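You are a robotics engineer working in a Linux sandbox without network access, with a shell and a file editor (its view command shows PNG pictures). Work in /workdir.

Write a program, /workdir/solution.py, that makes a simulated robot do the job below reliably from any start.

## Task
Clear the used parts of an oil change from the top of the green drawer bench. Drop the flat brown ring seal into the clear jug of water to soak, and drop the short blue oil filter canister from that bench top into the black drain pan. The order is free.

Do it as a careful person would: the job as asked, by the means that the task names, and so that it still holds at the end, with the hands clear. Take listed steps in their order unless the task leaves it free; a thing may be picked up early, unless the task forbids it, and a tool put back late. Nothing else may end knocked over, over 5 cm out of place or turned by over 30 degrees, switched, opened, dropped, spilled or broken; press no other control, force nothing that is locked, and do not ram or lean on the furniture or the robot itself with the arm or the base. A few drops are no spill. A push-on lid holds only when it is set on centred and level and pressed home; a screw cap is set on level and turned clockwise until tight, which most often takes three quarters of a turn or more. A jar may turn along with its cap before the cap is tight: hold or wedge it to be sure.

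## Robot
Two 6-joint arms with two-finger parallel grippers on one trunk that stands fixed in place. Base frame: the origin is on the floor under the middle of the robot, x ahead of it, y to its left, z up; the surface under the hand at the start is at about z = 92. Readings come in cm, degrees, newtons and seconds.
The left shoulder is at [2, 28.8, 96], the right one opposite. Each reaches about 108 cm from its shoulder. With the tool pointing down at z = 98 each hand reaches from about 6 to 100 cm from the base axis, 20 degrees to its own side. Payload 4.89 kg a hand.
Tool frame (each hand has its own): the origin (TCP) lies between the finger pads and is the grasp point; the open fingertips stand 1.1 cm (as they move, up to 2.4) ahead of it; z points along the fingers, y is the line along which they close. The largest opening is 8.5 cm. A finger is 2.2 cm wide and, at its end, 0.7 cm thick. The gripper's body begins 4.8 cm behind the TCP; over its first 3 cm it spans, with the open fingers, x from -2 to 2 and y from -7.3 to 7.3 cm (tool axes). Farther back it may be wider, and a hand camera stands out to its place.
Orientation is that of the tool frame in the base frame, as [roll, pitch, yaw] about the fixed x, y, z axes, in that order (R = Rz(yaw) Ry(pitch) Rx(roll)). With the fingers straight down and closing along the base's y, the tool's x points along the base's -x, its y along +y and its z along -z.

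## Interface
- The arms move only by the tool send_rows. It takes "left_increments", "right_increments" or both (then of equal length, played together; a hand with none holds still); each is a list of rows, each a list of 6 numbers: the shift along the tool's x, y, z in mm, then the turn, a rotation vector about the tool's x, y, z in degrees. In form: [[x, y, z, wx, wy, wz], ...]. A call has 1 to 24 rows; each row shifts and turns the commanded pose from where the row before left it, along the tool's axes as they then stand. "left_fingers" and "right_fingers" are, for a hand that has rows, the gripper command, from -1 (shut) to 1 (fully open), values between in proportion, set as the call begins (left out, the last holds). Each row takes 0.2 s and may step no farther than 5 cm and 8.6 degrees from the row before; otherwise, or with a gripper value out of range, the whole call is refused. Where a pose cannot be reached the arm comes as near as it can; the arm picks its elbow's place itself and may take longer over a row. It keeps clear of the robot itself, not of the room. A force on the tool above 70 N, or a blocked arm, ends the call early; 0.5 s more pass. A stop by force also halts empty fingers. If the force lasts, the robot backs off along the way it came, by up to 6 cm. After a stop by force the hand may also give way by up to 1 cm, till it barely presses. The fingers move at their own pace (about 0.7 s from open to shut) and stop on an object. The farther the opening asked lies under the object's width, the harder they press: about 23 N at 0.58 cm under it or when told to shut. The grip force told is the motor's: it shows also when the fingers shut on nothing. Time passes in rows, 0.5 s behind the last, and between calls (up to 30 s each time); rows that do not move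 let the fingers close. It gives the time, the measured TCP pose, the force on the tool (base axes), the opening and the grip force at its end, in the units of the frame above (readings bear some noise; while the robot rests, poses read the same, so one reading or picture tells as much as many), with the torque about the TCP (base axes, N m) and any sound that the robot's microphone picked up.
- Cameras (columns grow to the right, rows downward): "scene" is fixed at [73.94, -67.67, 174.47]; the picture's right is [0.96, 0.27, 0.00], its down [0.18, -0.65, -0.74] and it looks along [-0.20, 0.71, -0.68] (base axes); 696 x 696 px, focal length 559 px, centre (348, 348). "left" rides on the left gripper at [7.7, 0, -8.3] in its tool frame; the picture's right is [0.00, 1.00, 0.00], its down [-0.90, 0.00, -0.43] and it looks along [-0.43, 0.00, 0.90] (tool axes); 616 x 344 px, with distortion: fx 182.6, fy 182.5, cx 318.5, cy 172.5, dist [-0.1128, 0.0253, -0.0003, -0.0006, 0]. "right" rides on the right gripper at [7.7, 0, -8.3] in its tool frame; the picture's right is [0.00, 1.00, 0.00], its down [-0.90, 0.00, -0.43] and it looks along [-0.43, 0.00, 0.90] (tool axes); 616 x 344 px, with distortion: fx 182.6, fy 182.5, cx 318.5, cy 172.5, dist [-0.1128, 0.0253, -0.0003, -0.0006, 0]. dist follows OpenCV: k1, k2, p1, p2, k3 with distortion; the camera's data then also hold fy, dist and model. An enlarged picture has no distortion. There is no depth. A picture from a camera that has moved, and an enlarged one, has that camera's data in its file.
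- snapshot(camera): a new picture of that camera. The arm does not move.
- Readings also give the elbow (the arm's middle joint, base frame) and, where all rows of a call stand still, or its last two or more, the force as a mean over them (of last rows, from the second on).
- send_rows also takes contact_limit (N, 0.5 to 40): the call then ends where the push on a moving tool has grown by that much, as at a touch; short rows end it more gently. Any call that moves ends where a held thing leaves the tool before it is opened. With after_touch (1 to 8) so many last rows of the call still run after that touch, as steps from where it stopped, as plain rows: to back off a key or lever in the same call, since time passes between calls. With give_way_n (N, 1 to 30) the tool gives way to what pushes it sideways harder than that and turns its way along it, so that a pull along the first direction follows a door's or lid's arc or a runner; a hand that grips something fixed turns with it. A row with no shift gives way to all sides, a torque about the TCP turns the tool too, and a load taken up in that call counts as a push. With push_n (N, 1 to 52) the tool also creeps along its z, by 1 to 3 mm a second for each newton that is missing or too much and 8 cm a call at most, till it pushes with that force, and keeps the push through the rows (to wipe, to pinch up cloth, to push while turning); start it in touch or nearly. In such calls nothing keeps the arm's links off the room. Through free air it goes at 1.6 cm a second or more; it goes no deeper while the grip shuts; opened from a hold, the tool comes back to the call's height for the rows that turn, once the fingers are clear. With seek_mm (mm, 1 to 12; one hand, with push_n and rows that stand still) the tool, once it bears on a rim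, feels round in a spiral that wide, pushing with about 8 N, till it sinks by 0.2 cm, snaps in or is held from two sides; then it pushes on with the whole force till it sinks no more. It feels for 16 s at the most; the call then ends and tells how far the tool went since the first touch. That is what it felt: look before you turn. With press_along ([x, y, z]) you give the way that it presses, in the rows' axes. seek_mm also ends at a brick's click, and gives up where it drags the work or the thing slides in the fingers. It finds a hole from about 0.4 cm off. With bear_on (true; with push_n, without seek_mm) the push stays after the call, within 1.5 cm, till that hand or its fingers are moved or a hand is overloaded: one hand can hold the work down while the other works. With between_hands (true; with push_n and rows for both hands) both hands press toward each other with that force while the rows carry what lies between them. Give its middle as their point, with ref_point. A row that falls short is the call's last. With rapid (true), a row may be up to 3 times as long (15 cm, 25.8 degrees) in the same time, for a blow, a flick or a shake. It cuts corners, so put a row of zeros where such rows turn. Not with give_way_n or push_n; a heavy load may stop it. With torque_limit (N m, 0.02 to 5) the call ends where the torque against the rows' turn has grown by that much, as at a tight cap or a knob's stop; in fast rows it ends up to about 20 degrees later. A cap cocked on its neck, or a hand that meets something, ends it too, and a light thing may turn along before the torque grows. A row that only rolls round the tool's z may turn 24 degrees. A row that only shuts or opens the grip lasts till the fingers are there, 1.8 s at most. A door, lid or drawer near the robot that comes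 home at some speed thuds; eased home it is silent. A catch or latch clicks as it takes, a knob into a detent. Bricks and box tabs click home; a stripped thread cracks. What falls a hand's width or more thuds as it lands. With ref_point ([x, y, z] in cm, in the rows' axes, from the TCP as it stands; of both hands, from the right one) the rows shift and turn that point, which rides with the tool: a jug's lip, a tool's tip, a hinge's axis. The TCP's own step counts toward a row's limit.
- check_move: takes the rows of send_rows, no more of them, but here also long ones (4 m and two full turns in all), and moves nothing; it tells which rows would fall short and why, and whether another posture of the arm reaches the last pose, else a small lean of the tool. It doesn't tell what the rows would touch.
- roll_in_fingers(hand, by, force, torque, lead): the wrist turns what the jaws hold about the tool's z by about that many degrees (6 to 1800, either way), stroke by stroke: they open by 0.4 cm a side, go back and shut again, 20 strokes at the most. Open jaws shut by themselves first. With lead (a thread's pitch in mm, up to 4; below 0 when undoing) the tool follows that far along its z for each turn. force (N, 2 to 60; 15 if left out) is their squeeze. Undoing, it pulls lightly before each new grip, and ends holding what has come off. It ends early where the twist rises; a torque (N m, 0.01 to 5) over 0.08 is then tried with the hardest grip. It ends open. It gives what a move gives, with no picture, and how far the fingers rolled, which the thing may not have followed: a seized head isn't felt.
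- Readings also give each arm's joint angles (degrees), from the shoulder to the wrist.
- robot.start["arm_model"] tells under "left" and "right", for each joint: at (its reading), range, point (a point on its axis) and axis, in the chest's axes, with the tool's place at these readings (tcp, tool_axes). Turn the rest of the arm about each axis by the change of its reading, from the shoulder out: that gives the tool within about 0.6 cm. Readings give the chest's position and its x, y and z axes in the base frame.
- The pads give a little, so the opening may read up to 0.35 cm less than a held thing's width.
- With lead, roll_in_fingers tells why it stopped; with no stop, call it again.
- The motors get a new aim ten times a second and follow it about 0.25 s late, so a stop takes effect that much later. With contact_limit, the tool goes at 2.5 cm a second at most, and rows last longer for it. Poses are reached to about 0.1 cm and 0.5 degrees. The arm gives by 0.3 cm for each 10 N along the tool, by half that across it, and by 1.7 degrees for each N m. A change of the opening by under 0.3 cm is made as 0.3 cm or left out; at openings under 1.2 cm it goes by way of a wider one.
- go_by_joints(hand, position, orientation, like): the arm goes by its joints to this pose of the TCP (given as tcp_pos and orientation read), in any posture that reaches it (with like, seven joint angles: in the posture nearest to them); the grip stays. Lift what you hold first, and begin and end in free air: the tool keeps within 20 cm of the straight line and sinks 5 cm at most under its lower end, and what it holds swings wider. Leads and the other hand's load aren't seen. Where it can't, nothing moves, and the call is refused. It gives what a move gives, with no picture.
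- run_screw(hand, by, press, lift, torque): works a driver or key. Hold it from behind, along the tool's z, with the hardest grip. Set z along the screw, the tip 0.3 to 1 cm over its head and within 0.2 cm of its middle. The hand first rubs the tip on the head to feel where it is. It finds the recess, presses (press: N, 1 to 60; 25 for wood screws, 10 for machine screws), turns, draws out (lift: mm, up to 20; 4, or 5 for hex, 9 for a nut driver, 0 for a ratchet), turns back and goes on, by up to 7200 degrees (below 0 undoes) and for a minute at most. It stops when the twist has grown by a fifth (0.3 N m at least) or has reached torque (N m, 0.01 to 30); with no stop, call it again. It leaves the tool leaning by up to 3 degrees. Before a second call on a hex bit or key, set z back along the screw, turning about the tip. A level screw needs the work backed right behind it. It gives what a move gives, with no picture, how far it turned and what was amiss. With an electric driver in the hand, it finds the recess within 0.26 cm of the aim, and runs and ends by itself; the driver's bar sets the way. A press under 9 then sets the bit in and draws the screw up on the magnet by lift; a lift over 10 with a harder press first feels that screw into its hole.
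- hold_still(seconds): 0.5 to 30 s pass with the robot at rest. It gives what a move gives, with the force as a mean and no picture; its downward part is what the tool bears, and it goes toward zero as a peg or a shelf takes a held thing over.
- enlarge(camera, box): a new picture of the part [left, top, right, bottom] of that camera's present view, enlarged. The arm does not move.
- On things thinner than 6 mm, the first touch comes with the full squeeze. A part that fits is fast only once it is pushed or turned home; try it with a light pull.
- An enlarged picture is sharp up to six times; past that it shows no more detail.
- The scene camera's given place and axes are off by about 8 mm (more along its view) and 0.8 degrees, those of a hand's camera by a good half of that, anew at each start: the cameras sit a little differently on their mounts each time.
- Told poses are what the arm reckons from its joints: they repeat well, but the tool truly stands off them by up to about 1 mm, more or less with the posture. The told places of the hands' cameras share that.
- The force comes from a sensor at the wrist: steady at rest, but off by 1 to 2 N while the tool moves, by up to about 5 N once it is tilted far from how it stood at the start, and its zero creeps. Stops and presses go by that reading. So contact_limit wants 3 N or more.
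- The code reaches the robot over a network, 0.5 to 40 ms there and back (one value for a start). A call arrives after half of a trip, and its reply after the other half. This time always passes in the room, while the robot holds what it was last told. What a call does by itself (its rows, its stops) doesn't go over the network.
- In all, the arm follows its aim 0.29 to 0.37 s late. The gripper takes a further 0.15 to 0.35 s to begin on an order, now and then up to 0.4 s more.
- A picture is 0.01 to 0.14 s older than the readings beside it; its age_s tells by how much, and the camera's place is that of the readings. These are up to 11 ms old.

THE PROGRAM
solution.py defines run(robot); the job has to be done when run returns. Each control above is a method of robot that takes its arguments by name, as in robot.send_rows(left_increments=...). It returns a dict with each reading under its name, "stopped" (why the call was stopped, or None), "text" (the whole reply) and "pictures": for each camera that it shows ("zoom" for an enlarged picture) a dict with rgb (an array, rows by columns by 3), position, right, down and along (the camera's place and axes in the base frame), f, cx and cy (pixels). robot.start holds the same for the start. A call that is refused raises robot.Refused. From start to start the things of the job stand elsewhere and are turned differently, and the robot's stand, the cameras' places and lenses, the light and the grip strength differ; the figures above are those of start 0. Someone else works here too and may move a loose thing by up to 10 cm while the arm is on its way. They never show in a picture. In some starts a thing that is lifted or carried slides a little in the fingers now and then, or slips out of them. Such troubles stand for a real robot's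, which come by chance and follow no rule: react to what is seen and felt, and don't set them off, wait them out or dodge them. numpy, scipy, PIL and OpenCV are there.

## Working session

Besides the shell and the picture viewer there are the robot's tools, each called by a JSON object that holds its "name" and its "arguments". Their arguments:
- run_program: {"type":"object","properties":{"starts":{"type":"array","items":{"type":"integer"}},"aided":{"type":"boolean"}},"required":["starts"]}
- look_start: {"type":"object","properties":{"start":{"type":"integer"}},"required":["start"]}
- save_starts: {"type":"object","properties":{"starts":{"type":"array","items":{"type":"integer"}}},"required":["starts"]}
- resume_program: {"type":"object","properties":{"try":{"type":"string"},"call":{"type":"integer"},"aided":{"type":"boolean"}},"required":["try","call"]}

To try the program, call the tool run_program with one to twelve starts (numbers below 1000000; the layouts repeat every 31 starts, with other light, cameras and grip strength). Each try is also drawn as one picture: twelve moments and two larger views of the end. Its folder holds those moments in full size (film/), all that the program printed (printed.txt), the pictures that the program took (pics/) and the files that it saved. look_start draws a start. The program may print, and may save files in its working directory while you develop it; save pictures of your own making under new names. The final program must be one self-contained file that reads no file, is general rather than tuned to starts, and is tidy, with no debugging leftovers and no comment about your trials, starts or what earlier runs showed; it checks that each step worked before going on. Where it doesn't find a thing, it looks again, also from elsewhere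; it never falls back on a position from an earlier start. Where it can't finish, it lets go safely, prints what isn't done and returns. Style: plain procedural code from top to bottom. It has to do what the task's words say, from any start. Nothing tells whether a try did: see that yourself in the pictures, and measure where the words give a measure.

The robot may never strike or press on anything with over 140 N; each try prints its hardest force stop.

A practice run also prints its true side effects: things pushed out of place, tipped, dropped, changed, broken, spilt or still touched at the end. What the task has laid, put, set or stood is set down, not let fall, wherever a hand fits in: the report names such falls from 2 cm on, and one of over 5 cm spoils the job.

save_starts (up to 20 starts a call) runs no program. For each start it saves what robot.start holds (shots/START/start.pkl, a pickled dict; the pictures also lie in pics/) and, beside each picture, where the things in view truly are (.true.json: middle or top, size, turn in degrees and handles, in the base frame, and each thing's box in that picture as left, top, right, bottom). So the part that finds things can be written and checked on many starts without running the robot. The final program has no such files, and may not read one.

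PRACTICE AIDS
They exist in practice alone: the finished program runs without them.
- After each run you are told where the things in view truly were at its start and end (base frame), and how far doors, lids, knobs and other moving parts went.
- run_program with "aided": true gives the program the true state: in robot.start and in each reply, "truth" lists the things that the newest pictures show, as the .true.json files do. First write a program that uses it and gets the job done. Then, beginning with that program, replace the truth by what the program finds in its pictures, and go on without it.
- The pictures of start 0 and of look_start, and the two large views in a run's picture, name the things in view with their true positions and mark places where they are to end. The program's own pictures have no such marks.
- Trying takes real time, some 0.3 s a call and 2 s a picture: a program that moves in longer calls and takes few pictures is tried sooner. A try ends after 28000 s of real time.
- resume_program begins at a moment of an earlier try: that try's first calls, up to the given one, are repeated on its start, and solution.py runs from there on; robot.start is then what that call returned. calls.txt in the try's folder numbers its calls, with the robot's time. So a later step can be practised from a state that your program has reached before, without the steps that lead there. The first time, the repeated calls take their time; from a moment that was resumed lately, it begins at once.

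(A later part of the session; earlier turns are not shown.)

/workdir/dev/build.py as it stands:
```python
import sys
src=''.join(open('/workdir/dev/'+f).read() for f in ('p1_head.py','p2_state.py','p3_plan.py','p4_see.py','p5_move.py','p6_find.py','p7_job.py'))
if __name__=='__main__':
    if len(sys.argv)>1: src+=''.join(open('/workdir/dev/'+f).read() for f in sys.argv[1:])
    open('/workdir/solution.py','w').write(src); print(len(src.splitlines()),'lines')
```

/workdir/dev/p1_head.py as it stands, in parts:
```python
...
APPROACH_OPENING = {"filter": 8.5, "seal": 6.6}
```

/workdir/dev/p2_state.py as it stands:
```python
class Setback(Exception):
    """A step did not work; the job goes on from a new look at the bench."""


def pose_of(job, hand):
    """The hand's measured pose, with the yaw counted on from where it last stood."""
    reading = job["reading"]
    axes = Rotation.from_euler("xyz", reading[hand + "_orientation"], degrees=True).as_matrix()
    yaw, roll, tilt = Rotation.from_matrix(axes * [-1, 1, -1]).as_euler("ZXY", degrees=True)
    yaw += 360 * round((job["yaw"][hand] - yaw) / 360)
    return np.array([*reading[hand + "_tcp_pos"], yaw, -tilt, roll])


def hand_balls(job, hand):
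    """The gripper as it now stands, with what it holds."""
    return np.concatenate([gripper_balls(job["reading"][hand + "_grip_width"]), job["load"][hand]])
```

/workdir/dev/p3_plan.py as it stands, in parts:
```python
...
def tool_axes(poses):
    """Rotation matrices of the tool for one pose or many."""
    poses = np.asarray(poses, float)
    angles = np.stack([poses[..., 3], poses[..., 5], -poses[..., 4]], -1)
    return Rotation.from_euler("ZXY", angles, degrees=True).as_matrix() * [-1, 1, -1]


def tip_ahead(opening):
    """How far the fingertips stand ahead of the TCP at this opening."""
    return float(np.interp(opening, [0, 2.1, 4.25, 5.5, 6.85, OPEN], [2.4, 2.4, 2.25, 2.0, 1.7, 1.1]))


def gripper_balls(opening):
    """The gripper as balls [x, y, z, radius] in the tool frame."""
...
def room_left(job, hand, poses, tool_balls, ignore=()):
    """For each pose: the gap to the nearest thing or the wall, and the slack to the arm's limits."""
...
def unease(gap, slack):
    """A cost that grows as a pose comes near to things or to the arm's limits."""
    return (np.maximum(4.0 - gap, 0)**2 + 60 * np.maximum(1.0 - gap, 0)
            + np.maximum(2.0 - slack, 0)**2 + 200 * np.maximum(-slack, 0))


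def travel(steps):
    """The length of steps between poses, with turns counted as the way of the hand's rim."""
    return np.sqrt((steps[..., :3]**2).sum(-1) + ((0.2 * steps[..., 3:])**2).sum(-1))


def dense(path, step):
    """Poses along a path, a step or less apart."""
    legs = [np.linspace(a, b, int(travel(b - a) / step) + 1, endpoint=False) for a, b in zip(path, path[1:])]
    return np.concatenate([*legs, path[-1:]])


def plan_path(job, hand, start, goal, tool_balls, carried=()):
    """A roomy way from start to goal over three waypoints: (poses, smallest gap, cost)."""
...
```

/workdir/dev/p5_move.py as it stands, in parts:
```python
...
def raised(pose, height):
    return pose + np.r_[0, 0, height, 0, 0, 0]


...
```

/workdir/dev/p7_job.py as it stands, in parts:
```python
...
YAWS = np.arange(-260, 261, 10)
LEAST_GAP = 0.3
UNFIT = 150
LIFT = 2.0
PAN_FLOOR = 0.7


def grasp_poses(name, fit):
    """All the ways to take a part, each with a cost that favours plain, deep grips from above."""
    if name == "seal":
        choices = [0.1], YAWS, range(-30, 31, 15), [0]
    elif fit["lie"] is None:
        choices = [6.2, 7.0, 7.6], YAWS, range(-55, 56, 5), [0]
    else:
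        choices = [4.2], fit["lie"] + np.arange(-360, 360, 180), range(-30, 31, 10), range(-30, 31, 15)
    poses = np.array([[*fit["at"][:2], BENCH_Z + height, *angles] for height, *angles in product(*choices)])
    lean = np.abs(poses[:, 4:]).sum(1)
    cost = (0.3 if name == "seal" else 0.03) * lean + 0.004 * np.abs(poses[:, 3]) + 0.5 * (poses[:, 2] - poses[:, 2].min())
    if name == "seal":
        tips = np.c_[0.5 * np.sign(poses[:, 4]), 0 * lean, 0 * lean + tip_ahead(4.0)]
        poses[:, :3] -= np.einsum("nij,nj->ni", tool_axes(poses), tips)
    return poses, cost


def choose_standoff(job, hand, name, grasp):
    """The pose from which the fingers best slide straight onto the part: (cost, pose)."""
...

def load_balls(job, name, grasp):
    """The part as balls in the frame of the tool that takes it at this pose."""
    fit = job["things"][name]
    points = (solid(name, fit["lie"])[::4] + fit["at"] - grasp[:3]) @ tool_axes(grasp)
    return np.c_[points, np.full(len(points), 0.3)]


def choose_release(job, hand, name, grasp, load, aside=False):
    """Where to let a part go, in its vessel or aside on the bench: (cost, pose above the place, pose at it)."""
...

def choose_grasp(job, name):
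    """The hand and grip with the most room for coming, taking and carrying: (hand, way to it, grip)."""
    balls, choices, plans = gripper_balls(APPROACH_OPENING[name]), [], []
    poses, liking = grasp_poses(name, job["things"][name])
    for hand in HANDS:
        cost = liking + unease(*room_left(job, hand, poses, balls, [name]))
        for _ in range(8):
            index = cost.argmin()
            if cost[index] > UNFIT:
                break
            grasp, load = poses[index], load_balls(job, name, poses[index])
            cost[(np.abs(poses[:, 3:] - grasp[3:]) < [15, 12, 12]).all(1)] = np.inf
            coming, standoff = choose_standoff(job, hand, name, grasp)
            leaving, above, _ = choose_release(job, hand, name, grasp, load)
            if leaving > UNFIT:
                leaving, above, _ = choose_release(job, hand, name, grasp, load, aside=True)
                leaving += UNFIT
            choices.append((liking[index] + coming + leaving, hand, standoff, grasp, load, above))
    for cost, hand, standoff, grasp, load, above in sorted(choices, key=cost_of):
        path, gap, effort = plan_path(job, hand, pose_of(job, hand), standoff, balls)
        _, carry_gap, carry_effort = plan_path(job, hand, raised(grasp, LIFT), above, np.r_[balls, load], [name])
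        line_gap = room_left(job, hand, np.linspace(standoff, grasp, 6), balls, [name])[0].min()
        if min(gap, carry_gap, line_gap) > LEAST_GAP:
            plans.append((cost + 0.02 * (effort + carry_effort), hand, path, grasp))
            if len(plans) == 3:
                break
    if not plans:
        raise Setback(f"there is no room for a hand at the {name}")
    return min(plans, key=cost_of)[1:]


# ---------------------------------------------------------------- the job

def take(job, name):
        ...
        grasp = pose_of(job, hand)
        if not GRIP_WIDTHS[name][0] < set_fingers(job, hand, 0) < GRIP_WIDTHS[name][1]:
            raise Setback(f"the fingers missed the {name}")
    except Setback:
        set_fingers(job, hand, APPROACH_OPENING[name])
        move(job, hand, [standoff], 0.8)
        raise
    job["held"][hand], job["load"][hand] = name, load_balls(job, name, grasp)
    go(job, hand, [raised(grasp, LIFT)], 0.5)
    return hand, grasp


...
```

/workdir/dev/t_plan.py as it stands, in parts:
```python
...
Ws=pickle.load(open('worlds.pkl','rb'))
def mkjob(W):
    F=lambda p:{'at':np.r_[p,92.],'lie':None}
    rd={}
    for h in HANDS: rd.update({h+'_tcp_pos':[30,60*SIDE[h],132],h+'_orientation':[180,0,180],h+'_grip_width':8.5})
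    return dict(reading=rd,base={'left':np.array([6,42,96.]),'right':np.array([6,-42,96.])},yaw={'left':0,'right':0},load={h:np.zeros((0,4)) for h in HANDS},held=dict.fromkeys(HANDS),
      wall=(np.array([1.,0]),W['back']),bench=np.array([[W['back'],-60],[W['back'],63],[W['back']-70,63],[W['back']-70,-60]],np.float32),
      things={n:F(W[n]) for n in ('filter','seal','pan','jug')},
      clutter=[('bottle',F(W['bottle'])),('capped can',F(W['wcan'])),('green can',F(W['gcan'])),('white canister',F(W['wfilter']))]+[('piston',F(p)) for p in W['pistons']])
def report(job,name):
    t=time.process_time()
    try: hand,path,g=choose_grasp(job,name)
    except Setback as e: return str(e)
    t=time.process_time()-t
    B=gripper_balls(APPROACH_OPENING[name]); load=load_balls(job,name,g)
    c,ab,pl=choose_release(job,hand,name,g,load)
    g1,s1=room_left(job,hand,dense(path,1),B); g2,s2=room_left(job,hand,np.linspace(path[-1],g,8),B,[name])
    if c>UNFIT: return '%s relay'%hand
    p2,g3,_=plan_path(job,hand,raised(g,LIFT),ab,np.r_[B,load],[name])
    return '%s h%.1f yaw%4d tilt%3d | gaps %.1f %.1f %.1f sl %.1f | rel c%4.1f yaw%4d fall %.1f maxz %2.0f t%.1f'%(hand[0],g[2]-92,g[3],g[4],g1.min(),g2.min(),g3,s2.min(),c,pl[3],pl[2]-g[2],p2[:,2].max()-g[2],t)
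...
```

```bash
cd /workdir/dev; cat > t_plan2.py <<'E'
from t_plan import *
np.set_printoptions(precision=1,suppress=True,linewidth=200)
for i in (2,24,1):
  job=mkjob(Ws[i]); name='filter'; print(i,Ws[i]['filter'],Ws[i]['pan'],Ws[i]['back'])
  balls=gripper_balls(8.5); poses,liking=grasp_poses(name,job['things'][name])
  for hand in HANDS:
    gap,sl=room_left(job,hand,poses,balls,[name]); cost=liking+unease(gap,sl)
    for _ in range(8):
        k=cost.argmin()
        if cost[k]>UNFIT: break
        g=poses[k]; c=cost[k]; load=load_balls(job,name,g)
        cost[(np.abs(poses[:, 3:] - g[3:]) < [15, 12, 12]).all(1)] = np.inf
        co,so=choose_standoff(job,hand,name,g); le,ab,pl=choose_release(job,hand,name,g,load)
        p,g1,e1=plan_path(job,hand,pose_of(job,hand),so,balls); p2,g2,e2=plan_path(job,hand,raised(g,2),ab,np.r_[balls,load],[name])
        gg,ss=room_left(job,hand,dense(p2,1),np.r_[balls,load],[name])
        print(hand[0],g[2:5],'c%.1f gap %.1f sl %.1f | come %.1f'%(c,gap[k],sl[k],co),(so-g)[:3],'| leave %.1f'%le,pl[:4],'| %.1f %.1f'%(g1,g2),'carry0 %.1f min at %d/%d sl %.1f'%(gg[0],gg.argmin(),len(gg),ss.min()))
E
OMP_NUM_THREADS=1 python3 t_plan2.py
```

```text
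2 [92.8 -3.7] [ 58.  -11.6] 97.9
l [99. 20. 40.] c10.8 gap 1.2 sl 0.8 | come 11.5 [-5.1 -1.9  6.5] | leave 6.4 [ 54.5 -11.6  99.7   0. ] | 4.2 0.1 carry0 0.1 min at 0/54 sl 0.3
l [  99. -160.  -40.] c11.4 gap 1.2 sl 0.8 | come 11.5 [-5.1 -1.9  6.5] | leave 3.8 [  58.   -11.6   99.7 -160. ] | 4.2 0.1 carry0 0.1 min at 0/45 sl 0.3
l [99.  0. 45.] c82.7 gap -0.1 sl 5.1 | come 109.5 [-7.8  0.   3.3] | leave 7.5 [ 54.5 -11.6  99.7   0. ] | 1.9 -0.1 carry0 -0.1 min at 0/53 sl 4.8
l [  99. -180.  -45.] c83.4 gap -0.1 sl 4.2 | come 109.5 [-7.8 -0.   3.3] | leave 4.6 [  61.5  -11.6   99.7 -180. ] | 1.9 -0.1 carry0 -0.1 min at 0/64 sl 2.2
l [98.2  0.  30. ] c90.4 gap -0.2 sl 1.3 | come 123.5 [-8.   0.   2.9] | leave 6.9 [ 54.5 -11.6  98.9   0. ] | 3.6 -0.2 carry0 -0.2 min at 0/56 sl 0.8
l [ 98.2 -30.   25. ] c122.2 gap -0.6 sl 0.9 | come 517.4 [-3.1  1.8  7.7] | leave 3.2 [ 58.  -11.6  98.9 -40. ] | -3.0 -0.7 carry0 -0.6 min at 1/51 sl 0.4
l [  98.2 -180.   -30. ] c124.4 gap -0.7 sl 1.3 | come 161.5 [-8.  -0.   2.9] | leave 1.7 [  58.   -11.6   98.9 -180. ] | 3.6 -0.7 carry0 -0.7 min at 0/62 sl 0.8
l [ 98.2 140.  -35. ] c139.2 gap -0.9 sl 4.3 | come 275.8 [0.  0.  8.5] | leave 4.0 [ 58.  -11.6  98.9 120. ] | -0.9 -0.9 carry0 -0.9 min at 0/42 sl 3.4
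r [99. 20. 50.] c8.1 gap 1.5 sl 11.6 | come 8.2 [-6.1 -2.2  5.5] | leave 9.6 [ 54.5 -11.6  99.7   0. ] | 4.1 0.1 carry0 0.1 min at 0/50 sl 11.2
r [  98.2 -150.   -40. ] c9.7 gap 1.2 sl 2.1 | come 10.6 [-4.7 -2.7  6.5] | leave 4.7 [  60.5   -9.1   98.9 -140. ] | 3.7 0.1 carry0 0.1 min at 0/48 sl 2.0
r [98.2 20.  35. ] c9.8 gap 1.1 sl 7.7 | come 11.3 [-4.6 -1.7  7. ] | leave 8.8 [ 54.5 -11.6  98.9   0. ] | 3.7 0.1 carry0 0.1 min at 0/52 sl 7.2
r [98.2 40.  50. ] c35.6 gap 0.6 sl 11.3 | come 41.6 [-5.  -4.2  5.5] | leave 15.6 [ 55.5 -14.1 101.4  40. ] | 3.7 -0.3 carry0 -0.3 min at 0/59 sl 11.0
r [98.2 20.  20. ] c37.7 gap 0.6 sl 2.0 | come 44.9 [-5.3 -1.9  6.3] | leave 0.8 [ 58.  -11.6  98.9  20. ] | 3.5 0.1 carry0 0.1 min at 0/53 sl 1.5
r [  99.6 -150.   -55. ] c65.4 gap 0.2 sl 0.8 | come 73.7 [-6.  -3.5  4.9] | leave 6.9 [  60.5   -9.1  100.3 -140. ] | 4.4 0.1 carry0 0.1 min at 0/42 sl 0.8
r [98.2 40.  35. ] c69.6 gap 0.1 sl 7.3 | come 82.4 [-5.5 -4.6  4.6] | leave 8.7 [ 55.5 -14.1  98.9  40. ] | 3.0 -0.3 carry0 -0.3 min at 0/58 sl 6.8
r [98.2  0.  45. ] c82.3 gap -0.1 sl 9.0 | come 107.2 [-8.   0.   2.9] | leave 14.6 [ 54.5 -11.6 101.4   0. ] | 2.4 -0.1 carry0 -0.1 min at 0/88 sl 8.6
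24 [98.9  4.2] [ 60.8 -48.1] 108.0
r [98.2 50.  45. ] c9.6 gap 1.5 sl 0.6 | come 219.3 [-2.1 -2.5  7.8] | leave 14.7 [ 58.3 -50.6 101.4  40. ] | -0.9 1.2 carry0 1.5 min at 3/82 sl 0.3
r [  98.2 -130.   -45. ] c9.9 gap 1.5 sl 0.6 | come 219.3 [-2.1 -2.5  7.8] | leave 4.7 [  63.3  -45.6   98.9 -140. ] | -0.9 1.0 carry0 1.5 min at 3/80 sl 0.3
1 [73.9 10.2] [ 57.6 -39.7] 108.0
l [ 99.6   0.  -20. ] c2.8 gap 2.8 sl 3.3 | come 7.1 [-3.6  0.   7.7] | leave 197.8 [ 55.1 -37.2 100.3 120. ] | 1.9 -inf carry0 2.0 min at 9/93 sl -0.9
l [  99.6 -180.    15. ] c2.9 gap 3.0 sl 2.1 | come 1.7 [-1.   0.   8.4] | leave 661.5 [ 55.1 -37.2 100.3 -60. ] | 4.0 -inf carry0 2.0 min at 16/87 sl -3.1
l [  98.2 -150.    15. ] c3.3 gap 2.5 sl 8.0 | come 4.6 [0.  0.  8.5] | leave 538.5 [ 55.1 -37.2  98.9 -60. ] | 2.6 -inf carry0 2.0 min at 9/81 sl -2.5
l [ 99.6  30.  -15. ] c3.3 gap 2.6 sl 7.5 | come 4.4 [0.  0.  8.5] | leave 661.4 [ 55.1 -37.2 100.3 120. ] | 2.6 -inf carry0 2.0 min at 8/71 sl -3.1
l [ 99.6 -20.  -15. ] c4.7 gap 2.1 sl 4.8 | come 6.0 [-1.   0.4  8.4] | leave 662.4 [ 55.1 -37.2 100.3 120. ] | 2.9 -inf carry0 2.0 min at 17/92 sl -3.1
l [ 99. -40. -10.] c5.9 gap 1.8 sl 7.5 | come 9.6 [0.  0.  8.5] | leave 1321.0 [ 55.1 -37.2  99.7 120. ] | 2.1 -inf carry0 1.8 min at 14/103 sl -5.2
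l [ 98.2  20.  -30. ] c6.2 gap 1.7 sl 2.3 | come 13.5 [-2.1 -0.8  8.2] | leave 7.7 [ 57.6 -39.7  98.9 120. ] | 1.7 1.1 carry0 1.7 min at 10/68 sl 0.6
l [ 98.2  50.  -20. ] c6.2 gap 1.7 sl 9.5 | come 10.9 [0.  0.  8.5] | leave 80.1 [ 55.1 -37.2  98.9 120. ] | 1.8 -inf carry0 1.7 min at 7/68 sl -0.3
r [ 99. -40. -10.] c7.6 gap 1.8 sl 0.7 | come 268.7 [-3.7  3.1  7. ] | leave 0.4 [ 57.6 -39.7  99.7 -40. ] | -inf 1.3 carry0 1.8 min at 4/60 sl 0.0
r [98.2 50.   0. ] c8.4 gap 1.1 sl 2.1 | come 17.9 [-2.  -2.4  7.9] | leave 0.6 [ 57.6 -39.7  98.9  40. ] | 1.0 1.1 carry0 1.1 min at 3/67 sl 1.4
r [  98.2 -130.     0. ] c8.7 gap 1.1 sl 2.1 | come 17.9 [-2.  -2.4  7.9] | leave 0.6 [  57.6  -39.7   98.9 -140. ] | 1.0 1.1 carry0 1.1 min at 3/69 sl 1.4
r [ 98.2 140.   -5. ] c8.9 gap 1.1 sl 2.6 | come 22.5 [-3.   2.5  7.6] | leave 0.4 [ 57.6 -39.7  98.9 140. ] | 1.0 1.1 carry0 1.1 min at 1/63 sl 1.9
r [ 99. -20.   0.] c9.0 gap 1.1 sl 1.8 | come 19.6 [-3.   1.1  7.9] | leave 0.4 [ 57.6 -39.7  99.7 -20. ] | 1.2 1.7 carry0 1.9 min at 7/64 sl 1.1
r [ 98.2 -60.   -5. ] c9.0 gap 1.1 sl 2.3 | come 150.1 [ 1.9 -3.3  7.6] | leave 0.4 [ 57.6 -39.7  98.9 -60. ] | 0.2 1.1 carry0 1.1 min at 0/63 sl 1.6
r [99. 30.  0.] c9.0 gap 1.1 sl 1.8 | come 16.9 [-2.8 -1.6  7.9] | leave 0.6 [ 57.6 -39.7  99.7  20. ] | 1.1 1.9 carry0 1.9 min at 3/75 sl 1.1
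r [ 98.2 160.    0. ] c9.1 gap 1.1 sl 2.1 | come 18.6 [-3.   1.1  7.9] | leave 0.8 [ 57.6 -39.7  98.9 140. ] | 1.2 1.0 carry0 1.3 min at 8/62 sl 1.4
```

```bash
cd /workdir/dev; cat > t_plan3.py <<'E'
from t_plan import *
np.set_printoptions(precision=1,suppress=True,linewidth=220)
i=int(sys.argv[1]); job=mkjob(Ws[i]); name='filter'; balls=gripper_balls(8.5); F=Ws[i]['filter']
print(Ws[i])
for hand in HANDS:
    P=np.array([[*F,92+h,y,t,0] for h in (5.4,6.2,7,7.6) for y in range(-260,261,5) for t in range(-75,76,3)],float)
    gap,sl=room_left(job,hand,P,balls,[name]); q=np.minimum(gap,sl+1.0)
    for _ in range(6):
        k=q.argmax(); g=P[k]; print(hand,g[2:5],'gap %.1f sl %.1f'%(gap[k],sl[k]))
        q[(np.abs(P[:,3:5]-g[3:5])<[8,8]).all(1)]=-99
        if gap[k]>0.3:
          for slant in (0,20,35,50,65,80,90):
            slant*=np.sign(g[4]); line=g+np.outer(np.arange(0,9.1,1.5),np.r_[-tool_axes([*g[:4],slant,0])[:,2],0,0,0])
            a,b=room_left(job,hand,line,balls,[name]); print('     ',slant,a,b)
E
OMP_NUM_THREADS=1 python3 t_plan3.py 24
```

```text
{'back': 108.0, 'jug': array([58.2, 20.3]), 'jugyaw': 178.0, 'pan': array([ 60.8, -48.1]), 'filter': array([98.9,  4.2]), 'seal': array([ 41. , -13.6]), 'wcan': array([83.9, 24.5]), 'gcan': array([84.2,  1.4]), 'bottle': array([ 83.7, -56. ]), 'pistons': [array([ 85.3, -33. ]), array([85.1, 12.3]), array([84.5, 33.6]), array([ 85.2, -20.7])], 'wfilter': array([ 84.2, -43.8])}
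left [ 99.6 155.  -66. ] gap -0.7 sl -1.7
left [ 97.4 155.  -57. ] gap -1.1 sl -0.9
left [ 98.2 -25.   75. ] gap -1.2 sl 8.1
left [ 99. 145. -63.] gap -1.2 sl 1.8
left [ 99.6 -15.   60. ] gap -1.3 sl 7.5
left [ 97.4 145.  -54. ] gap -1.7 sl 3.3
right [  97.4 -130.   -45. ] gap 1.5 sl 0.8
      -0.0 [1.5 1.5 1.5 1.5 1.5 1.5 1.5] [ 0.8  0.5  0.2 -0.1 -0.4 -0.7 -1.1]
      -20.0 [ 1.5  1.1  0.7  0.3 -0.1 -0.5 -0.8] [0.8 1.  1.2 1.4 1.5 1.6 1.7]
      -35.0 [ 1.5  0.8  0.1 -0.5 -1.  -1.3 -1.5] [0.8 1.3 1.9 2.4 2.9 3.4 3.8]
      -50.0 [ 1.5  0.6 -0.3 -1.  -1.4 -1.4 -1.4] [0.8 1.6 2.5 3.3 4.1 4.9 5.7]
      -65.0 [ 1.5  0.4 -0.6 -1.3 -1.4 -1.4 -1.4] [0.8 1.9 3.  4.1 5.1 6.2 7.2]
      -80.0 [ 1.5  0.3 -0.7 -1.4 -1.5 -1.4 -1.3] [0.8 2.  3.3 4.6 5.8 7.1 8.3]
      -90.0 [ 1.5  0.3 -0.8 -1.4 -1.5 -1.4 -1.3] [0.8 2.1 3.4 4.8 6.1 7.4 8.7]
right [97.4 50.  45. ] gap 1.5 sl 0.8
      0.0 [1.5 1.5 1.5 1.5 1.5 1.5 1.5] [ 0.8  0.5  0.2 -0.1 -0.4 -0.7 -1.1]
      20.0 [ 1.5  1.1  0.7  0.3 -0.1 -0.5 -0.8] [0.8 1.  1.2 1.4 1.5 1.6 1.7]
      35.0 [ 1.5  0.8  0.1 -0.5 -1.  -1.3 -1.5] [0.8 1.3 1.9 2.4 2.9 3.4 3.8]
      50.0 [ 1.5  0.6 -0.3 -1.  -1.4 -1.4 -1.4] [0.8 1.6 2.5 3.3 4.1 4.9 5.7]
      65.0 [ 1.5  0.4 -0.6 -1.3 -1.4 -1.4 -1.4] [0.8 1.9 3.  4.1 5.1 6.2 7.2]
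      80.0 [ 1.5  0.3 -0.7 -1.4 -1.5 -1.4 -1.3] [0.8 2.  3.3 4.6 5.8 7.1 8.3]
      90.0 [ 1.5  0.3 -0.8 -1.4 -1.5 -1.4 -1.3] [0.8 2.1 3.4 4.8 6.1 7.4 8.7]
right [  99. -115.  -57.] gap 1.4 sl 0.4
      -0.0 [1.4 1.4 1.4 1.4 1.4 1.4 1.4] [ 0.4  0.2 -0.  -0.3 -0.5 -0.8 -1.2]
      -20.0 [1.4 1.3 1.2 1.2 1.2 1.3 1.3] [0.4 0.6 0.7 0.9 1.  1.1 1.1]
      -35.0 [1.4 1.2 1.2 1.3 1.3 1.3 1.4] [0.4 0.9 1.3 1.7 2.1 2.4 2.8]
      -50.0 [1.4 1.2 1.2 1.3 1.3 1.4 1.5] [0.4 1.1 1.8 2.4 3.1 3.7 4.3]
      -65.0 [1.4 1.2 1.3 1.3 1.4 1.5 1.9] [0.4 1.3 2.2 3.  3.9 4.7 5.5]
      -80.0 [1.4 1.2 1.3 1.3 1.4 1.2 1.1] [0.4 1.4 2.4 3.4 4.4 5.4 6.4]
      -90.0 [ 1.4  1.2  1.3  1.3  1.1  0.4 -0. ] [0.4 1.5 2.5 3.6 4.6 5.7 6.7]
right [99. 65. 57.] gap 1.4 sl 0.4
      0.0 [1.4 1.4 1.4 1.4 1.4 1.4 1.4] [ 0.4  0.2 -0.  -0.3 -0.5 -0.8 -1.2]
      20.0 [1.4 1.3 1.2 1.2 1.2 1.3 1.3] [0.4 0.6 0.7 0.9 1.  1.1 1.1]
      35.0 [1.4 1.2 1.2 1.3 1.3 1.3 1.4] [0.4 0.9 1.3 1.7 2.1 2.4 2.8]
      50.0 [1.4 1.2 1.2 1.3 1.3 1.4 1.5] [0.4 1.1 1.8 2.4 3.1 3.7 4.3]
      65.0 [1.4 1.2 1.3 1.3 1.4 1.5 1.9] [0.4 1.3 2.2 3.  3.9 4.7 5.5]
      80.0 [1.4 1.2 1.3 1.3 1.4 1.2 1.1] [0.4 1.4 2.4 3.4 4.4 5.4 6.4]
      90.0 [ 1.4  1.2  1.3  1.3  1.1  0.4 -0. ] [0.4 1.5 2.5 3.6 4.6 5.7 6.7]
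right [97.4 60.  48. ] gap 1.3 sl 0.1
      0.0 [1.3 1.3 1.3 1.3 1.3 1.3 1.3] [ 0.1 -0.1 -0.4 -0.7 -1.  -1.3 -1.7]
      20.0 [1.3 1.  0.8 0.6 0.5 0.4 0.4] [0.1 0.3 0.5 0.6 0.7 0.8 0.8]
      35.0 [1.3 0.9 0.6 0.4 0.4 0.4 0.5] [0.1 0.6 1.1 1.5 1.9 2.3 2.6]
      50.0 [1.3 0.8 0.5 0.4 0.4 0.4 0.6] [0.1 0.9 1.6 2.3 3.  3.7 4.3]
      65.0 [1.3 0.7 0.4 0.4 0.4 0.6 0.7] [0.1 1.1 2.  3.  3.9 4.8 5.7]
      80.0 [1.3 0.7 0.4 0.4 0.5 0.6 0.8] [0.1 1.2 2.3 3.4 4.5 5.6 6.6]
      90.0 [1.3 0.7 0.4 0.4 0.5 0.6 0.7] [0.1 1.3 2.4 3.6 4.8 5.9 7. ]
right [  97.4 -120.   -48. ] gap 1.3 sl 0.1
      -0.0 [1.3 1.3 1.3 1.3 1.3 1.3 1.3] [ 0.1 -0.1 -0.4 -0.7 -1.  -1.3 -1.7]
      -20.0 [1.3 1.  0.8 0.6 0.5 0.4 0.4] [0.1 0.3 0.5 0.6 0.7 0.8 0.8]
      -35.0 [1.3 0.9 0.6 0.4 0.4 0.4 0.5] [0.1 0.6 1.1 1.5 1.9 2.3 2.6]
      -50.0 [1.3 0.8 0.5 0.4 0.4 0.4 0.6] [0.1 0.9 1.6 2.3 3.  3.7 4.3]
      -65.0 [1.3 0.7 0.4 0.4 0.4 0.6 0.7] [0.1 1.1 2.  3.  3.9 4.8 5.7]
      -80.0 [1.3 0.7 0.4 0.4 0.5 0.6 0.8] [0.1 1.2 2.3 3.4 4.5 5.6 6.6]
      -90.0 [1.3 0.7 0.4 0.4 0.5 0.6 0.9] [0.1 1.3 2.4 3.6 4.8 5.9 7. ]
```

```bash
cd /workdir/dev; python3 - <<'E'
s=open('p7_job.py').read()
a=s.index('def grasp_poses'); b=s.index('def load_balls')
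s=s[:a]+'''def grip_table(name, fit):
    """The grips [height, yaw, tilt, roll, slant of the way in] that suit a part, and how far each figure may stray."""
    if name == "seal":
        choices, spread = ([0.1], YAWS, range(-30, 31, 15), [0]), [0, 5, 0, 0, 0]
    elif fit["lie"] is None:
        choices, spread = ([6.2, 7.0, 7.6], YAWS, range(-60, 61, 5), [0]), [0.5, 7, 6, 0, 25]
    else:
        choices = [4.2], fit["lie"] + np.arange(-360, 360, 180), range(-30, 31, 10), range(-30, 31, 15)
        spread = [0, 0, 6, 8, 10]
    return np.array([[*grip, grip[2]] for grip in product(*choices)], float), np.array(spread)


def rate_grips(job, hand, name, grips, backs):
    """For each grip: the poses at these distances back along its way in, and a cost.

    The cost favours room, and after that plain, deep grips from above.
    """
    count, balls = len(grips), gripper_balls(APPROACH_OPENING[name])
    poses = np.c_[job["things"][name]["at"] + grips[:, :1] * UP, grips[:, 1:4]]
    if name == "seal":
        tips = np.c_[0.5 * np.sign(grips[:, 2]), np.zeros(count), np.full(count, tip_ahead(4.0))]
        poses[:, :3] -= np.einsum("nij,nj->ni", tool_axes(poses), tips)
    way_in = tool_axes(np.c_[poses[:, :4], grips[:, 4], poses[:, 5]])[:, :, 2]
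    lines = poses[:, None] - np.array(backs)[:, None] * np.c_[way_in, np.zeros((count, 3))][:, None]
    cost = unease(*room_left(job, hand, lines.reshape(-1, 6), balls, [name])).reshape(count, -1)
    cost = cost.max(1) + cost.mean(1)
    if backs[-1] > 0:
        cost += 0.3 * unease(*room_left(job, hand, lines[:, -1], balls))
    cost += (2.0 if name == "seal" else 0.04) * np.abs(grips[:, 2:4]).sum(1) + 0.005 * np.abs(grips[:, 1])
    return lines, cost + 0.6 * grips[:, 0] + 0.02 * np.abs(grips[:, 4] - grips[:, 2])


def good_grips(job, hand, name):
    """A few unlike grips for this hand, each improved by trial: (cost, poses from the grip back to the standoff)."""
    table, spread = grip_table(name, job["things"][name])
    cost, random = rate_grips(job, hand, name, table, [0])[1], np.random.default_rng(0)
    for _ in range(6):
        if cost.min() > 3 * UNFIT:
            return
        grip = table[cost.argmin()]
        cost[(np.abs(table[:, 1:4] - grip[1:4]) < [25, 17, 17]).all(1)] = np.inf
        for scale in (1.3, 1, 0.6, 0.3):
            grips = np.r_[[grip], grip + scale * spread * random.normal(size=(70, 5))].clip(table.min(0), table.max(0))
            grips[:, 4] = grips[:, 4].clip(grips[:, 2] - 45, grips[:, 2] + 45)
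            lines, costs = rate_grips(job, hand, name, grips, np.linspace(0, 8.5, 5))
            grip = grips[costs.argmin()]
        yield costs.min(), lines[costs.argmin()]


def choose_lift(job, hand, name, grasp, balls):
    """The pose to which a part is first lifted, leaning away from what stands close."""
    poses = np.array([grasp + [x, y, 2, 0, 0, 0] for x, y in product((0, -1.2, 1.2), repeat=2)])
    return poses[np.argmin(unease(*room_left(job, hand, poses, balls, [name])) + 2 * travel(poses - grasp))]


'''+s[b:]
a=s.index('def choose_grasp'); b=s.index('# ---------------------------------------------------------------- the job')
s=s[:a]+'''def choose_grasp(job, name):
    """The hand and grip with the most room for coming, taking and carrying: (hand, way to the standoff, grip)."""
    balls, choices, plans = gripper_balls(APPROACH_OPENING[name]), [], []
    for hand in HANDS:
        for coming, line in good_grips(job, hand, name):
            load = load_balls(job, name, line[0])
            leaving, above, _ = choose_release(job, hand, name, line[0], load)
            if leaving > UNFIT:
                leaving, above, _ = choose_release(job, hand, name, line[0], load, aside=True)
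                leaving += UNFIT
            choices.append((coming + leaving, hand, line, np.r_[balls, load], above))
    for cost, hand, line, laden, above in sorted(choices, key=cost_of):
        path, gap, effort = plan_path(job, hand, pose_of(job, hand), line[-1], balls)
        lifted = choose_lift(job, hand, name, line[0], laden)
        _, carry_gap, carry_effort = plan_path(job, hand, lifted, above, laden, [name])
        if min(gap, carry_gap, *room_left(job, hand, line, balls, [name])[0]) > LEAST_GAP:
            plans.append((cost + 0.03 * (effort + carry_effort), hand, path, line[0]))
            if len(plans) == 4:
                break
    if not plans:
        raise Setback(f"there is no room for a hand at the {name}")
    return min(plans, key=cost_of)[1:]


'''+s[b:]
s=s.replace('LIFT = 2.0\n','').replace('[raised(grasp, LIFT)]','[choose_lift(job, hand, name, grasp, hand_balls(job, hand))]')
open('p7_job.py','w').write(s)
s=open('t_plan.py').read().replace('raised(g,LIFT)','choose_lift(job,hand,name,g,np.r_[B,load])')
open('t_plan.py','w').write(s)
E
(OMP_NUM_THREADS=1 python3 t_plan.py 0 >o0 2>&1 & OMP_NUM_THREADS=1 python3 t_plan.py 1 >o1 2>&1; wait); cat o0 o1 | sort -n
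```

```text
 0 l h7.6 yaw 107 tilt-19 | gaps 3.8 1.6 1.4 sl 2.6 | rel c 0.5 yaw 100 fall 0.7 maxz 14 t1.9 || l h2.4 yaw   0 tilt  0 | gaps 12.1 3.6 3.8 sl 26
 1 r h7.6 yaw  28 tilt  6 | gaps 3.3 1.1 1.5 sl 1.3 | rel c 0.5 yaw  20 fall 0.7 maxz 13 t2.2 || r h2.4 yaw   0 tilt  0 | gaps 6.6 3.6 3.7 sl 23.
 2 r h6.2 yaw-151 tilt-39 | gaps 3.7 1.3 1.2 sl 1.7 | rel c 4.7 yaw-140 fall 0.7 maxz 17 t2.0 || l h2.4 yaw -30 tilt  0 | gaps 1.1 1.0 1.0 sl 23.
 3 r h6.2 yaw   0 tilt  0 | gaps 4.2 8.1 4.1 sl 13.0 | rel c 0.4 yaw   0 fall 0.7 maxz 13 t2.1 || l h2.4 yaw  29 tilt  0 | gaps 3.8 3.4 3.4 sl 21.
 4 r h6.2 yaw -16 tilt 14 | gaps 3.9 4.1 3.4 sl 1.9 | rel c 0.5 yaw -20 fall 0.7 maxz 15 t1.9 || r h2.4 yaw  71 tilt  0 | gaps 3.6 2.2 2.8 sl 23.
 5 r h6.2 yaw   0 tilt 20 | gaps 3.9 3.9 4.2 sl 1.9 | rel c 0.8 yaw   0 fall 0.7 maxz 12 t2.0 || l h2.4 yaw  15 tilt  0 | gaps 12.1 3.6 3.8 sl 22
 6 l h6.2 yaw   0 tilt  0 | gaps 4.2 5.9 3.5 sl 26.7 | rel c 0.4 yaw   0 fall 0.7 maxz 12 t2.1 || l h2.4 yaw -11 tilt  0 | gaps 3.9 3.6 3.8 sl 20.
 7 r h7.2 yaw 179 tilt-32 | gaps 4.5 3.9 3.3 sl 1.8 | rel c 0.5 yaw 180 fall 0.7 maxz 13 t2.1 || l h2.4 yaw   0 tilt  0 | gaps 9.4 3.6 3.8 sl 19.
 8 r h6.2 yaw   0 tilt  0 | gaps 4.2 4.7 3.6 sl 16.1 | rel c 0.4 yaw   0 fall 0.7 maxz 12 t2.2 || l h2.4 yaw   0 tilt  0 | gaps 8.4 3.6 3.8 sl 11.
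 9 r h6.5 yaw-143 tilt-29 | gaps 4.0 3.7 3.4 sl 1.9 | rel c 1.2 yaw-140 fall 0.7 maxz 17 t2.0 || l h2.4 yaw   0 tilt  0 | gaps 11.3 3.6 3.4 sl 17
10 r h6.6 yaw  22 tilt 25 | gaps 4.1 3.2 3.1 sl 4.4 | rel c 2.4 yaw  20 fall 0.7 maxz 13 t2.0 || l h2.4 yaw -15 tilt  0 | gaps 4.1 3.6 3.8 sl 13.
11 r h6.2 yaw   0 tilt  0 | gaps 4.2 8.0 3.9 sl 4.3 | rel c 0.4 yaw   0 fall 0.7 maxz 12 t2.3 || l h2.4 yaw   0 tilt  0 | gaps 4.8 3.6 3.8 sl 26.
12 r h6.2 yaw-145 tilt-34 | gaps 3.7 3.6 4.0 sl 2.0 | rel c 3.5 yaw-140 fall 0.7 maxz 14 t2.1 || l h2.4 yaw  48 tilt  0 | gaps 2.1 1.7 2.9 sl 24.
13 l h6.2 yaw   0 tilt  0 | gaps 4.2 4.6 3.8 sl 18.2 | rel c 0.4 yaw   0 fall 0.7 maxz 12 t2.1 || l h2.4 yaw   0 tilt  0 | gaps 8.8 3.6 3.7 sl 21.
14 r h6.2 yaw   0 tilt  0 | gaps 4.2 5.0 3.8 sl 2.8 | rel c 0.4 yaw   0 fall 0.7 maxz 13 t2.3 || l h2.4 yaw   0 tilt  0 | gaps 12.1 3.6 3.8 sl 22
15 r h6.5 yaw  64 tilt 20 | gaps 4.1 3.9 3.2 sl 13.8 | rel c 0.6 yaw  60 fall 0.7 maxz 13 t2.1 || l h2.4 yaw   0 tilt  0 | gaps 8.4 3.6 3.8 sl 17.
16 r h6.2 yaw  18 tilt  6 | gaps 4.1 5.1 4.5 sl 2.0 | rel c 0.4 yaw  20 fall 0.7 maxz 15 t2.1 || l h2.4 yaw   0 tilt  0 | gaps 12.1 3.6 3.8 sl 24
17 r h6.2 yaw  20 tilt 10 | gaps 4.1 3.4 3.5 sl 13.4 | rel c 0.4 yaw  20 fall 0.7 maxz 13 t2.3 || l h2.4 yaw  -6 tilt  0 | gaps 3.0 2.6 3.4 sl 12.
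18 l h6.2 yaw   0 tilt  0 | gaps 4.2 4.8 4.0 sl 18.5 | rel c 0.4 yaw   0 fall 0.7 maxz 13 t2.1 || l h2.4 yaw   0 tilt  0 | gaps 11.6 3.6 3.8 sl 25
19 l h6.2 yaw-145 tilt-42 | gaps 3.6 2.9 3.2 sl 3.0 | rel c 4.7 yaw-140 fall 0.7 maxz 13 t2.0 || l h2.4 yaw   0 tilt  0 | gaps 7.4 3.6 3.7 sl 10.
20 r h7.4 yaw   0 tilt 28 | gaps 4.8 3.2 2.3 sl 4.6 | rel c 1.6 yaw   0 fall 0.7 maxz 13 t2.0 || l h2.4 yaw   0 tilt  0 | gaps 12.1 3.6 3.8 sl 6.
21 r h7.3 yaw 178 tilt-34 | gaps 4.5 3.8 3.5 sl 1.9 | rel c 1.0 yaw 160 fall 0.7 maxz 13 t2.0 || l h2.4 yaw   0 tilt  0 | gaps 9.1 3.6 3.8 sl 11.
22 r h6.9 yaw-107 tilt-30 | gaps 4.2 3.9 3.2 sl 1.9 | rel c 0.9 yaw-100 fall 0.7 maxz 13 t2.1 || l h2.4 yaw  81 tilt  0 | gaps 3.3 1.0 1.2 sl 20.
23 r h6.2 yaw  36 tilt  7 | gaps 4.1 6.4 3.9 sl 1.9 | rel c 0.4 yaw  40 fall 0.7 maxz 12 t2.3 || l h2.4 yaw  69 tilt  0 | gaps 1.5 1.0 1.1 sl 12.
24 r h6.2 yaw-112 tilt-56 | gaps 2.1 1.6 2.1 sl 0.0 | rel c15.1 yaw-100 fall 3.2 maxz 15 t2.7 || l h2.4 yaw   0 tilt  0 | gaps 12.1 3.6 3.8 sl 18
25 r h6.2 yaw   0 tilt  0 | gaps 4.2 8.1 3.8 sl 4.7 | rel c 0.4 yaw   0 fall 0.7 maxz 13 t2.3 || r h2.4 yaw   0 tilt  0 | gaps 9.9 3.6 3.8 sl 18.
26 r h6.2 yaw   0 tilt 20 | gaps 3.9 4.1 3.3 sl 4.1 | rel c 0.8 yaw   0 fall 0.7 maxz 12 t1.9 || r h2.4 yaw  25 tilt  0 | gaps 3.5 3.1 3.8 sl 26.
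27 l h6.2 yaw   5 tilt  8 | gaps 4.1 7.7 3.7 sl 2.2 | rel c 0.5 yaw   0 fall 0.7 maxz 14 t2.1 || l h2.4 yaw -19 tilt  0 | gaps 6.2 3.6 3.8 sl 25.
28 r h6.2 yaw  55 tilt 18 | gaps 3.9 3.3 3.3 sl 3.0 | rel c 0.8 yaw  60 fall 0.7 maxz 12 t2.3 || l h2.4 yaw  26 tilt  0 | gaps 4.3 3.6 3.8 sl 20.
29 l h6.2 yaw   0 tilt 25 | gaps 3.8 3.7 3.3 sl 24.9 | rel c 3.0 yaw   0 fall 0.7 maxz 14 t2.1 || l h2.4 yaw  60 tilt  0 | gaps 2.1 1.7 2.8 sl 19.
30 r h6.2 yaw  22 tilt  9 | gaps 4.1 4.1 3.7 sl 2.2 | rel c 0.4 yaw  20 fall 0.7 maxz 12 t2.3 || l h2.4 yaw   0 tilt  0 | gaps 12.1 3.6 3.7 sl 25
```

```bash
cd /workdir/dev; cat > tail_log.py <<'E'


# ---- development logging
import pickle as _pk, time as _time
np.set_printoptions(precision=2, suppress=True, linewidth=200)
_LOG = []
def _wrap(name):
    def deco(after):
        f = globals()[name]
        def g(*a, **k):
            try:
                r = f(*a, **k)
            except Setback as e:
                after(e, *a, **k); raise
            after(r, *a, **k); return r
        globals()[name] = g
    return deco
def _fit(f): return "%s lie %s s%.2f q%.2f" % (f["at"][:2], f["lie"], f.get("score", 0), f.get("share", 0))
_truth = {}
@_wrap("shoot")
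def _(r, job, camera, aim=None):
    _LOG.append(dict(shots=r, time=job["reading"]["time"], things={k: dict(v) for k, v in job["things"].items()}, err=dict(job["camera error"])))
@_wrap("sort_out")
def _(r, job, views):
    print("SURVEY t=%.0f" % job["reading"]["time"], "wall %.1f" % job["wall"][1], {h: v.round(2).tolist() for h, v in job["camera error"].items()})
    for n, f in [*job["things"].items(), *job["clutter"]]: print("   ", n, _fit(f))
@_wrap("look_again")
def _(r, job, hand, name, *a, **k):
    print("LOOK", len(_LOG), hand, name, r if isinstance(r, Exception) else "moved %.2f %s" % (r, _fit(job["things"][name])))
@_wrap("choose_grasp")
def _(r, job, name):
    if not isinstance(r, Exception):
        b = gripper_balls(APPROACH_OPENING[name])
        print("GRASP", name, r[0], r[2], "standoff", r[1][-1][:3], "gap %.1f" % room_left(job, r[0], np.linspace(r[1][-1], r[2], 6), b, [name])[0].min())
@_wrap("move")
def _(r, job, hand, waypoints, *a, **k):
    R = job["reading"]
    if r or k or job["held"][hand]:
        print("  move t=%.1f" % R["time"], hand, pose_of(job, hand), "off", (pose_of(job, hand) - waypoints[-1])[:3], "w", R[hand + "_grip_width"], "F", R[hand + "_contact_force"], r or "")
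@_wrap("set_fingers")
def _(r, job, hand, opening):
    print("  fingers", hand, opening, "->", r, "force", job["reading"][hand + "_grip_force"], job["reading"][hand + "_contact_force"])
_send = send
def send(job, hand, rows, opening=None, **options):
    r = _send(job, hand, rows, opening, **options)
    for line in job["reading"]["text"].splitlines():
        if "sound" in line.lower() or "heard" in line.lower(): print("  SOUND t=%.1f" % job["reading"]["time"], line)
    return r
_run = run
def run(robot):
    try:
        _run(robot)
    finally:
        _pk.dump(_LOG, open("log.pkl", "wb"))
E
python3 build.py tail_log.py
```

```text
895 lines
```

{"name": "run_program", "arguments": {"starts": [3,0]}}

```text
start 3: the program ran to its end; ended at 415 s after 196 calls; force stops 0; side effects: none; picture: runs/008_start3/film.png
truly, at the start (base frame, cm): shaft seal middle [62.3, 14.5, 92.3], turned -2.0 degrees; top-up jug middle [66.6, 32.8, 99.2], turned 171.0 degrees; spin-on oil filter middle [63.0, -1.5, 96.7], turned 17.0 degrees; drain pan middle [54.2, -29.5, 95.8], turned -3.0 degrees; white grease can middle [85.6, 35.1, 103.7], turned -83.0 degrees
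truly, at the end (base frame, cm): top-up jug middle [66.6, 32.8, 99.2], turned 171.0 degrees; spin-on oil filter middle [54.3, -29.4, 97.1], turned 17.0 degrees; drain pan middle [54.2, -29.5, 95.8], turned -3.0 degrees
s2.04 q0.99
    pan [ 54.44 -29.61] lie None s1.26 q0.77
    jug [68.43 32.57] lie None s0.71 q0.59
    bottle [ 85.77 -43.69] lie None s1.94 q0.84
    capped can [85.43 35.07] lie None s1.77 q0.95
    white canister [ 86.09 -33.36] lie None s2.78 q0.97
    piston [ 86.88 -22.43] lie None s3.69 q0.97
    piston [ 86.84 -10.18] lie None s3.06 q0.96
    piston [86.64 23.1 ] lie None s2.06 q0.87
    piston [85.8  44.25] lie None s1.75 q0.88
    green can [85.88 12.14] lie None s0.93 q0.80
Setback: the seal is not in sight
SURVEY t=352 wall 102.8 {'left': [0.48, -0.28, -0.17], 'right': [0.17, 0.06, -0.03]}
    filter [ 54.47 -29.94] lie None s1.66 q1.00
    pan [ 54.49 -29.56] lie None s0.84 q0.72
    jug [68.3  32.74] lie None s0.76 q0.61
    bottle [ 85.85 -43.87] lie None s2.58 q0.97
    capped can [85.45 35.21] lie None s2.02 q0.94
    white canister [ 86.19 -33.35] lie None s2.61 q0.96
    piston [ 86.86 -22.38] lie None s3.82 q0.99
    piston [ 86.83 -10.19] lie None s2.60 q0.95
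    piston [86.71 22.93] lie None s2.11 q0.83
    piston [85.97 44.33] lie None s1.97 q0.96
    green can [85.91 12.16] lie None s1.12 q0.83
Setback: the seal is not in sight
SURVEY t=382 wall 102.8 {'left': [0.51, -0.25, -0.2], 'right': [-0.5, 0.42, 0.73]}
    filter [ 54.57 -30.09] lie None s1.40 q0.98
    pan [ 54.21 -29.94] lie None s0.77 q0.75
    jug [68.33 32.84] lie None s0.52 q0.53
    bottle [ 86.05 -44.09] lie None s1.28 q0.79
    capped can [85.59 35.16] lie None s1.27 q0.77
    white canister [ 85.5  -33.85] lie None s2.14 q0.94
    piston [ 86.32 -22.73] lie None s3.02 q0.95
    piston [ 86.7 -10.1] lie None s2.36 q0.94
    piston [85.82 44.32] lie None s2.17 q0.94
    piston [86.08 23.06] lie None s1.98 q0.82
    green can [85.64 12.43] lie None s0.91 q0.72
Setback: the seal is not in sight
SURVEY t=415 wall 102.8 {'left': [0.51, -0.25, -0.17], 'right': [0.17, 0.08, -0.03]}
    filter [ 54.52 -29.96] lie None s1.65 q1.00
    pan [ 54.47 -29.37] lie None s1.01 q0.78
    jug [68.18 32.69] lie None s0.88 q0.75
    bottle [ 85.88 -43.95] lie None s2.37 q0.92
    capped can [85.6  35.14] lie None s2.11 q0.97
    white canister [ 86.18 -33.41] lie None s2.65 q0.99
    piston [ 86.86 -22.43] lie None s3.75 q0.98
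    piston [ 86.83 -10.15] lie None s2.92 q0.95
    piston [86.68 23.01] lie None s2.09 q0.92
    piston [85.95 44.25] lie None s1.90 q0.92
    green can [85.91 12.12] lie None s0.98 q0.83
Done: the filter is in the pan.
Not done: the seal is not seen in the jug.

start 0: the program ran to its end; ended at 693 s after 323 calls; force stops 0; side effects: none; picture: runs/008_start0/film.png
truly, at the start (base frame, cm): shaft seal middle [45.5, 4.2, 92.3], turned -45.0 degrees; top-up jug middle [48.8, 51.1, 99.2], turned -23.0 degrees; spin-on oil filter middle [93.2, 24.4, 96.7], turned 78.0 degrees; drain pan middle [57.0, -25.5, 95.8], turned 171.0 degrees
truly, at the end (base frame, cm): 
ie None s3.04 q0.95
    capped can [78.48 46.65] lie None s2.06 q0.99
    white canister [ 79.28 -21.61] lie None s2.53 q0.97
    piston [ 79.91 -10.68] lie None s2.88 q0.99
    piston [79.6  34.66] lie None s2.38 q0.95
    piston [79.81  1.71] lie None s2.30 q0.96
    piston [79.06 56.06] lie None s0.84 q0.80
    green can [78.81 23.94] lie None s1.08 q0.70
GRASP seal left [49.46 17.64 94.37  0.    0.    0.  ] standoff [ 49.46  17.64 102.87] gap 3.6
  fingers left 6.6 -> 6.59 force 0.0 [-0.2, -0.1, 0.4]
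LOOK 114 left seal moved 0.28 [49.74 17.65] lie None s1.70 q1.00
  move t=641.7 left [49.73 17.66 94.86 -0.3   0.1  -0.2 ] off [-0.01  0.01 -0.01] w 6.59 F [-0.4, 0.2, 0.5] 
LOOK 116 left seal moved 0.10 [49.83 17.63] lie None s1.98 q1.00
  move t=645.1 left [49.72 17.63 93.74  0.2   0.1  -0.1 ] off [-0.02 -0.02  0.87] w 6.59 F [-0.5, -0.1, 1.3] stopped in row 14 (left hand): the force on the tool changed by as much as was asked; the commanded pose now lies on the row's line, as far along as the tool got
  fingers left 0 -> 4.11 force 23.3 [-0.2, 0.1, 0.4]
  move t=651.7 left [49.71 17.64 96.34  0.2   0.1  -0.2 ] off [ 0.   -0.02  0.02] w 4.11 F [-0.2, -0.1, 0.2] 
  SOUND t=655.0 heard: thud
  move t=655.0 left [ 46.89  35.21 112.09  -6.7   -0.4    0.2 ] off [ -0.17 -16.71  -0.91] w 2.26 F [-0.3, 0.2, 0.4] stopped in row 13 (left hand): the held thing left the tool; the commanded pose is now the measured one
Setback: stopped in row 13 (left hand): the held thing left the tool; the commanded pose is now the measured one
  move t=658.4 left [ 47.97  17.98 103.33   0.    -0.1   -0.3 ] off [-0.03 -0.02  0.01] w 0.0 F [-0.3, 0.2, 0.6] 
Setback: the seal slipped out of the fingers
  fingers left 8.5 -> 8.47 force 0.1 [-0.3, -0.2, 0.6]
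SURVEY t=693 wall 102.8 {'left': [0.14, 0.17, -0.17], 'right': [-0.14, -0.08, -0.39]}
    filter [85.36 11.32] lie None s2.51 q1.00
    pan [ 56.91 -25.85] lie None s1.57 q0.98
    seal [50.24 35.23] lie None s1.03 q0.90
    jug [47.   51.97] lie None s0.20 q0.59
    bottle [ 78.98 -32.13] lie None s2.77 q0.93
    capped can [78.66 46.81] lie None s2.43 q0.95
    white canister [ 79.19 -21.49] lie None s2.20 q1.00
    piston [ 79.98 -10.64] lie None s2.99 q0.97
    piston [79.64 34.75] lie None s2.31 q0.95
    piston [79.81  1.72] lie None s2.20 q0.98
    piston [79.01 56.04] lie None s1.04 q0.86
    green can [78.75 23.89] lie None s1.10 q0.72
Not done: the filter is not seen in the pan.
Not done: the seal is not seen in the jug.
```

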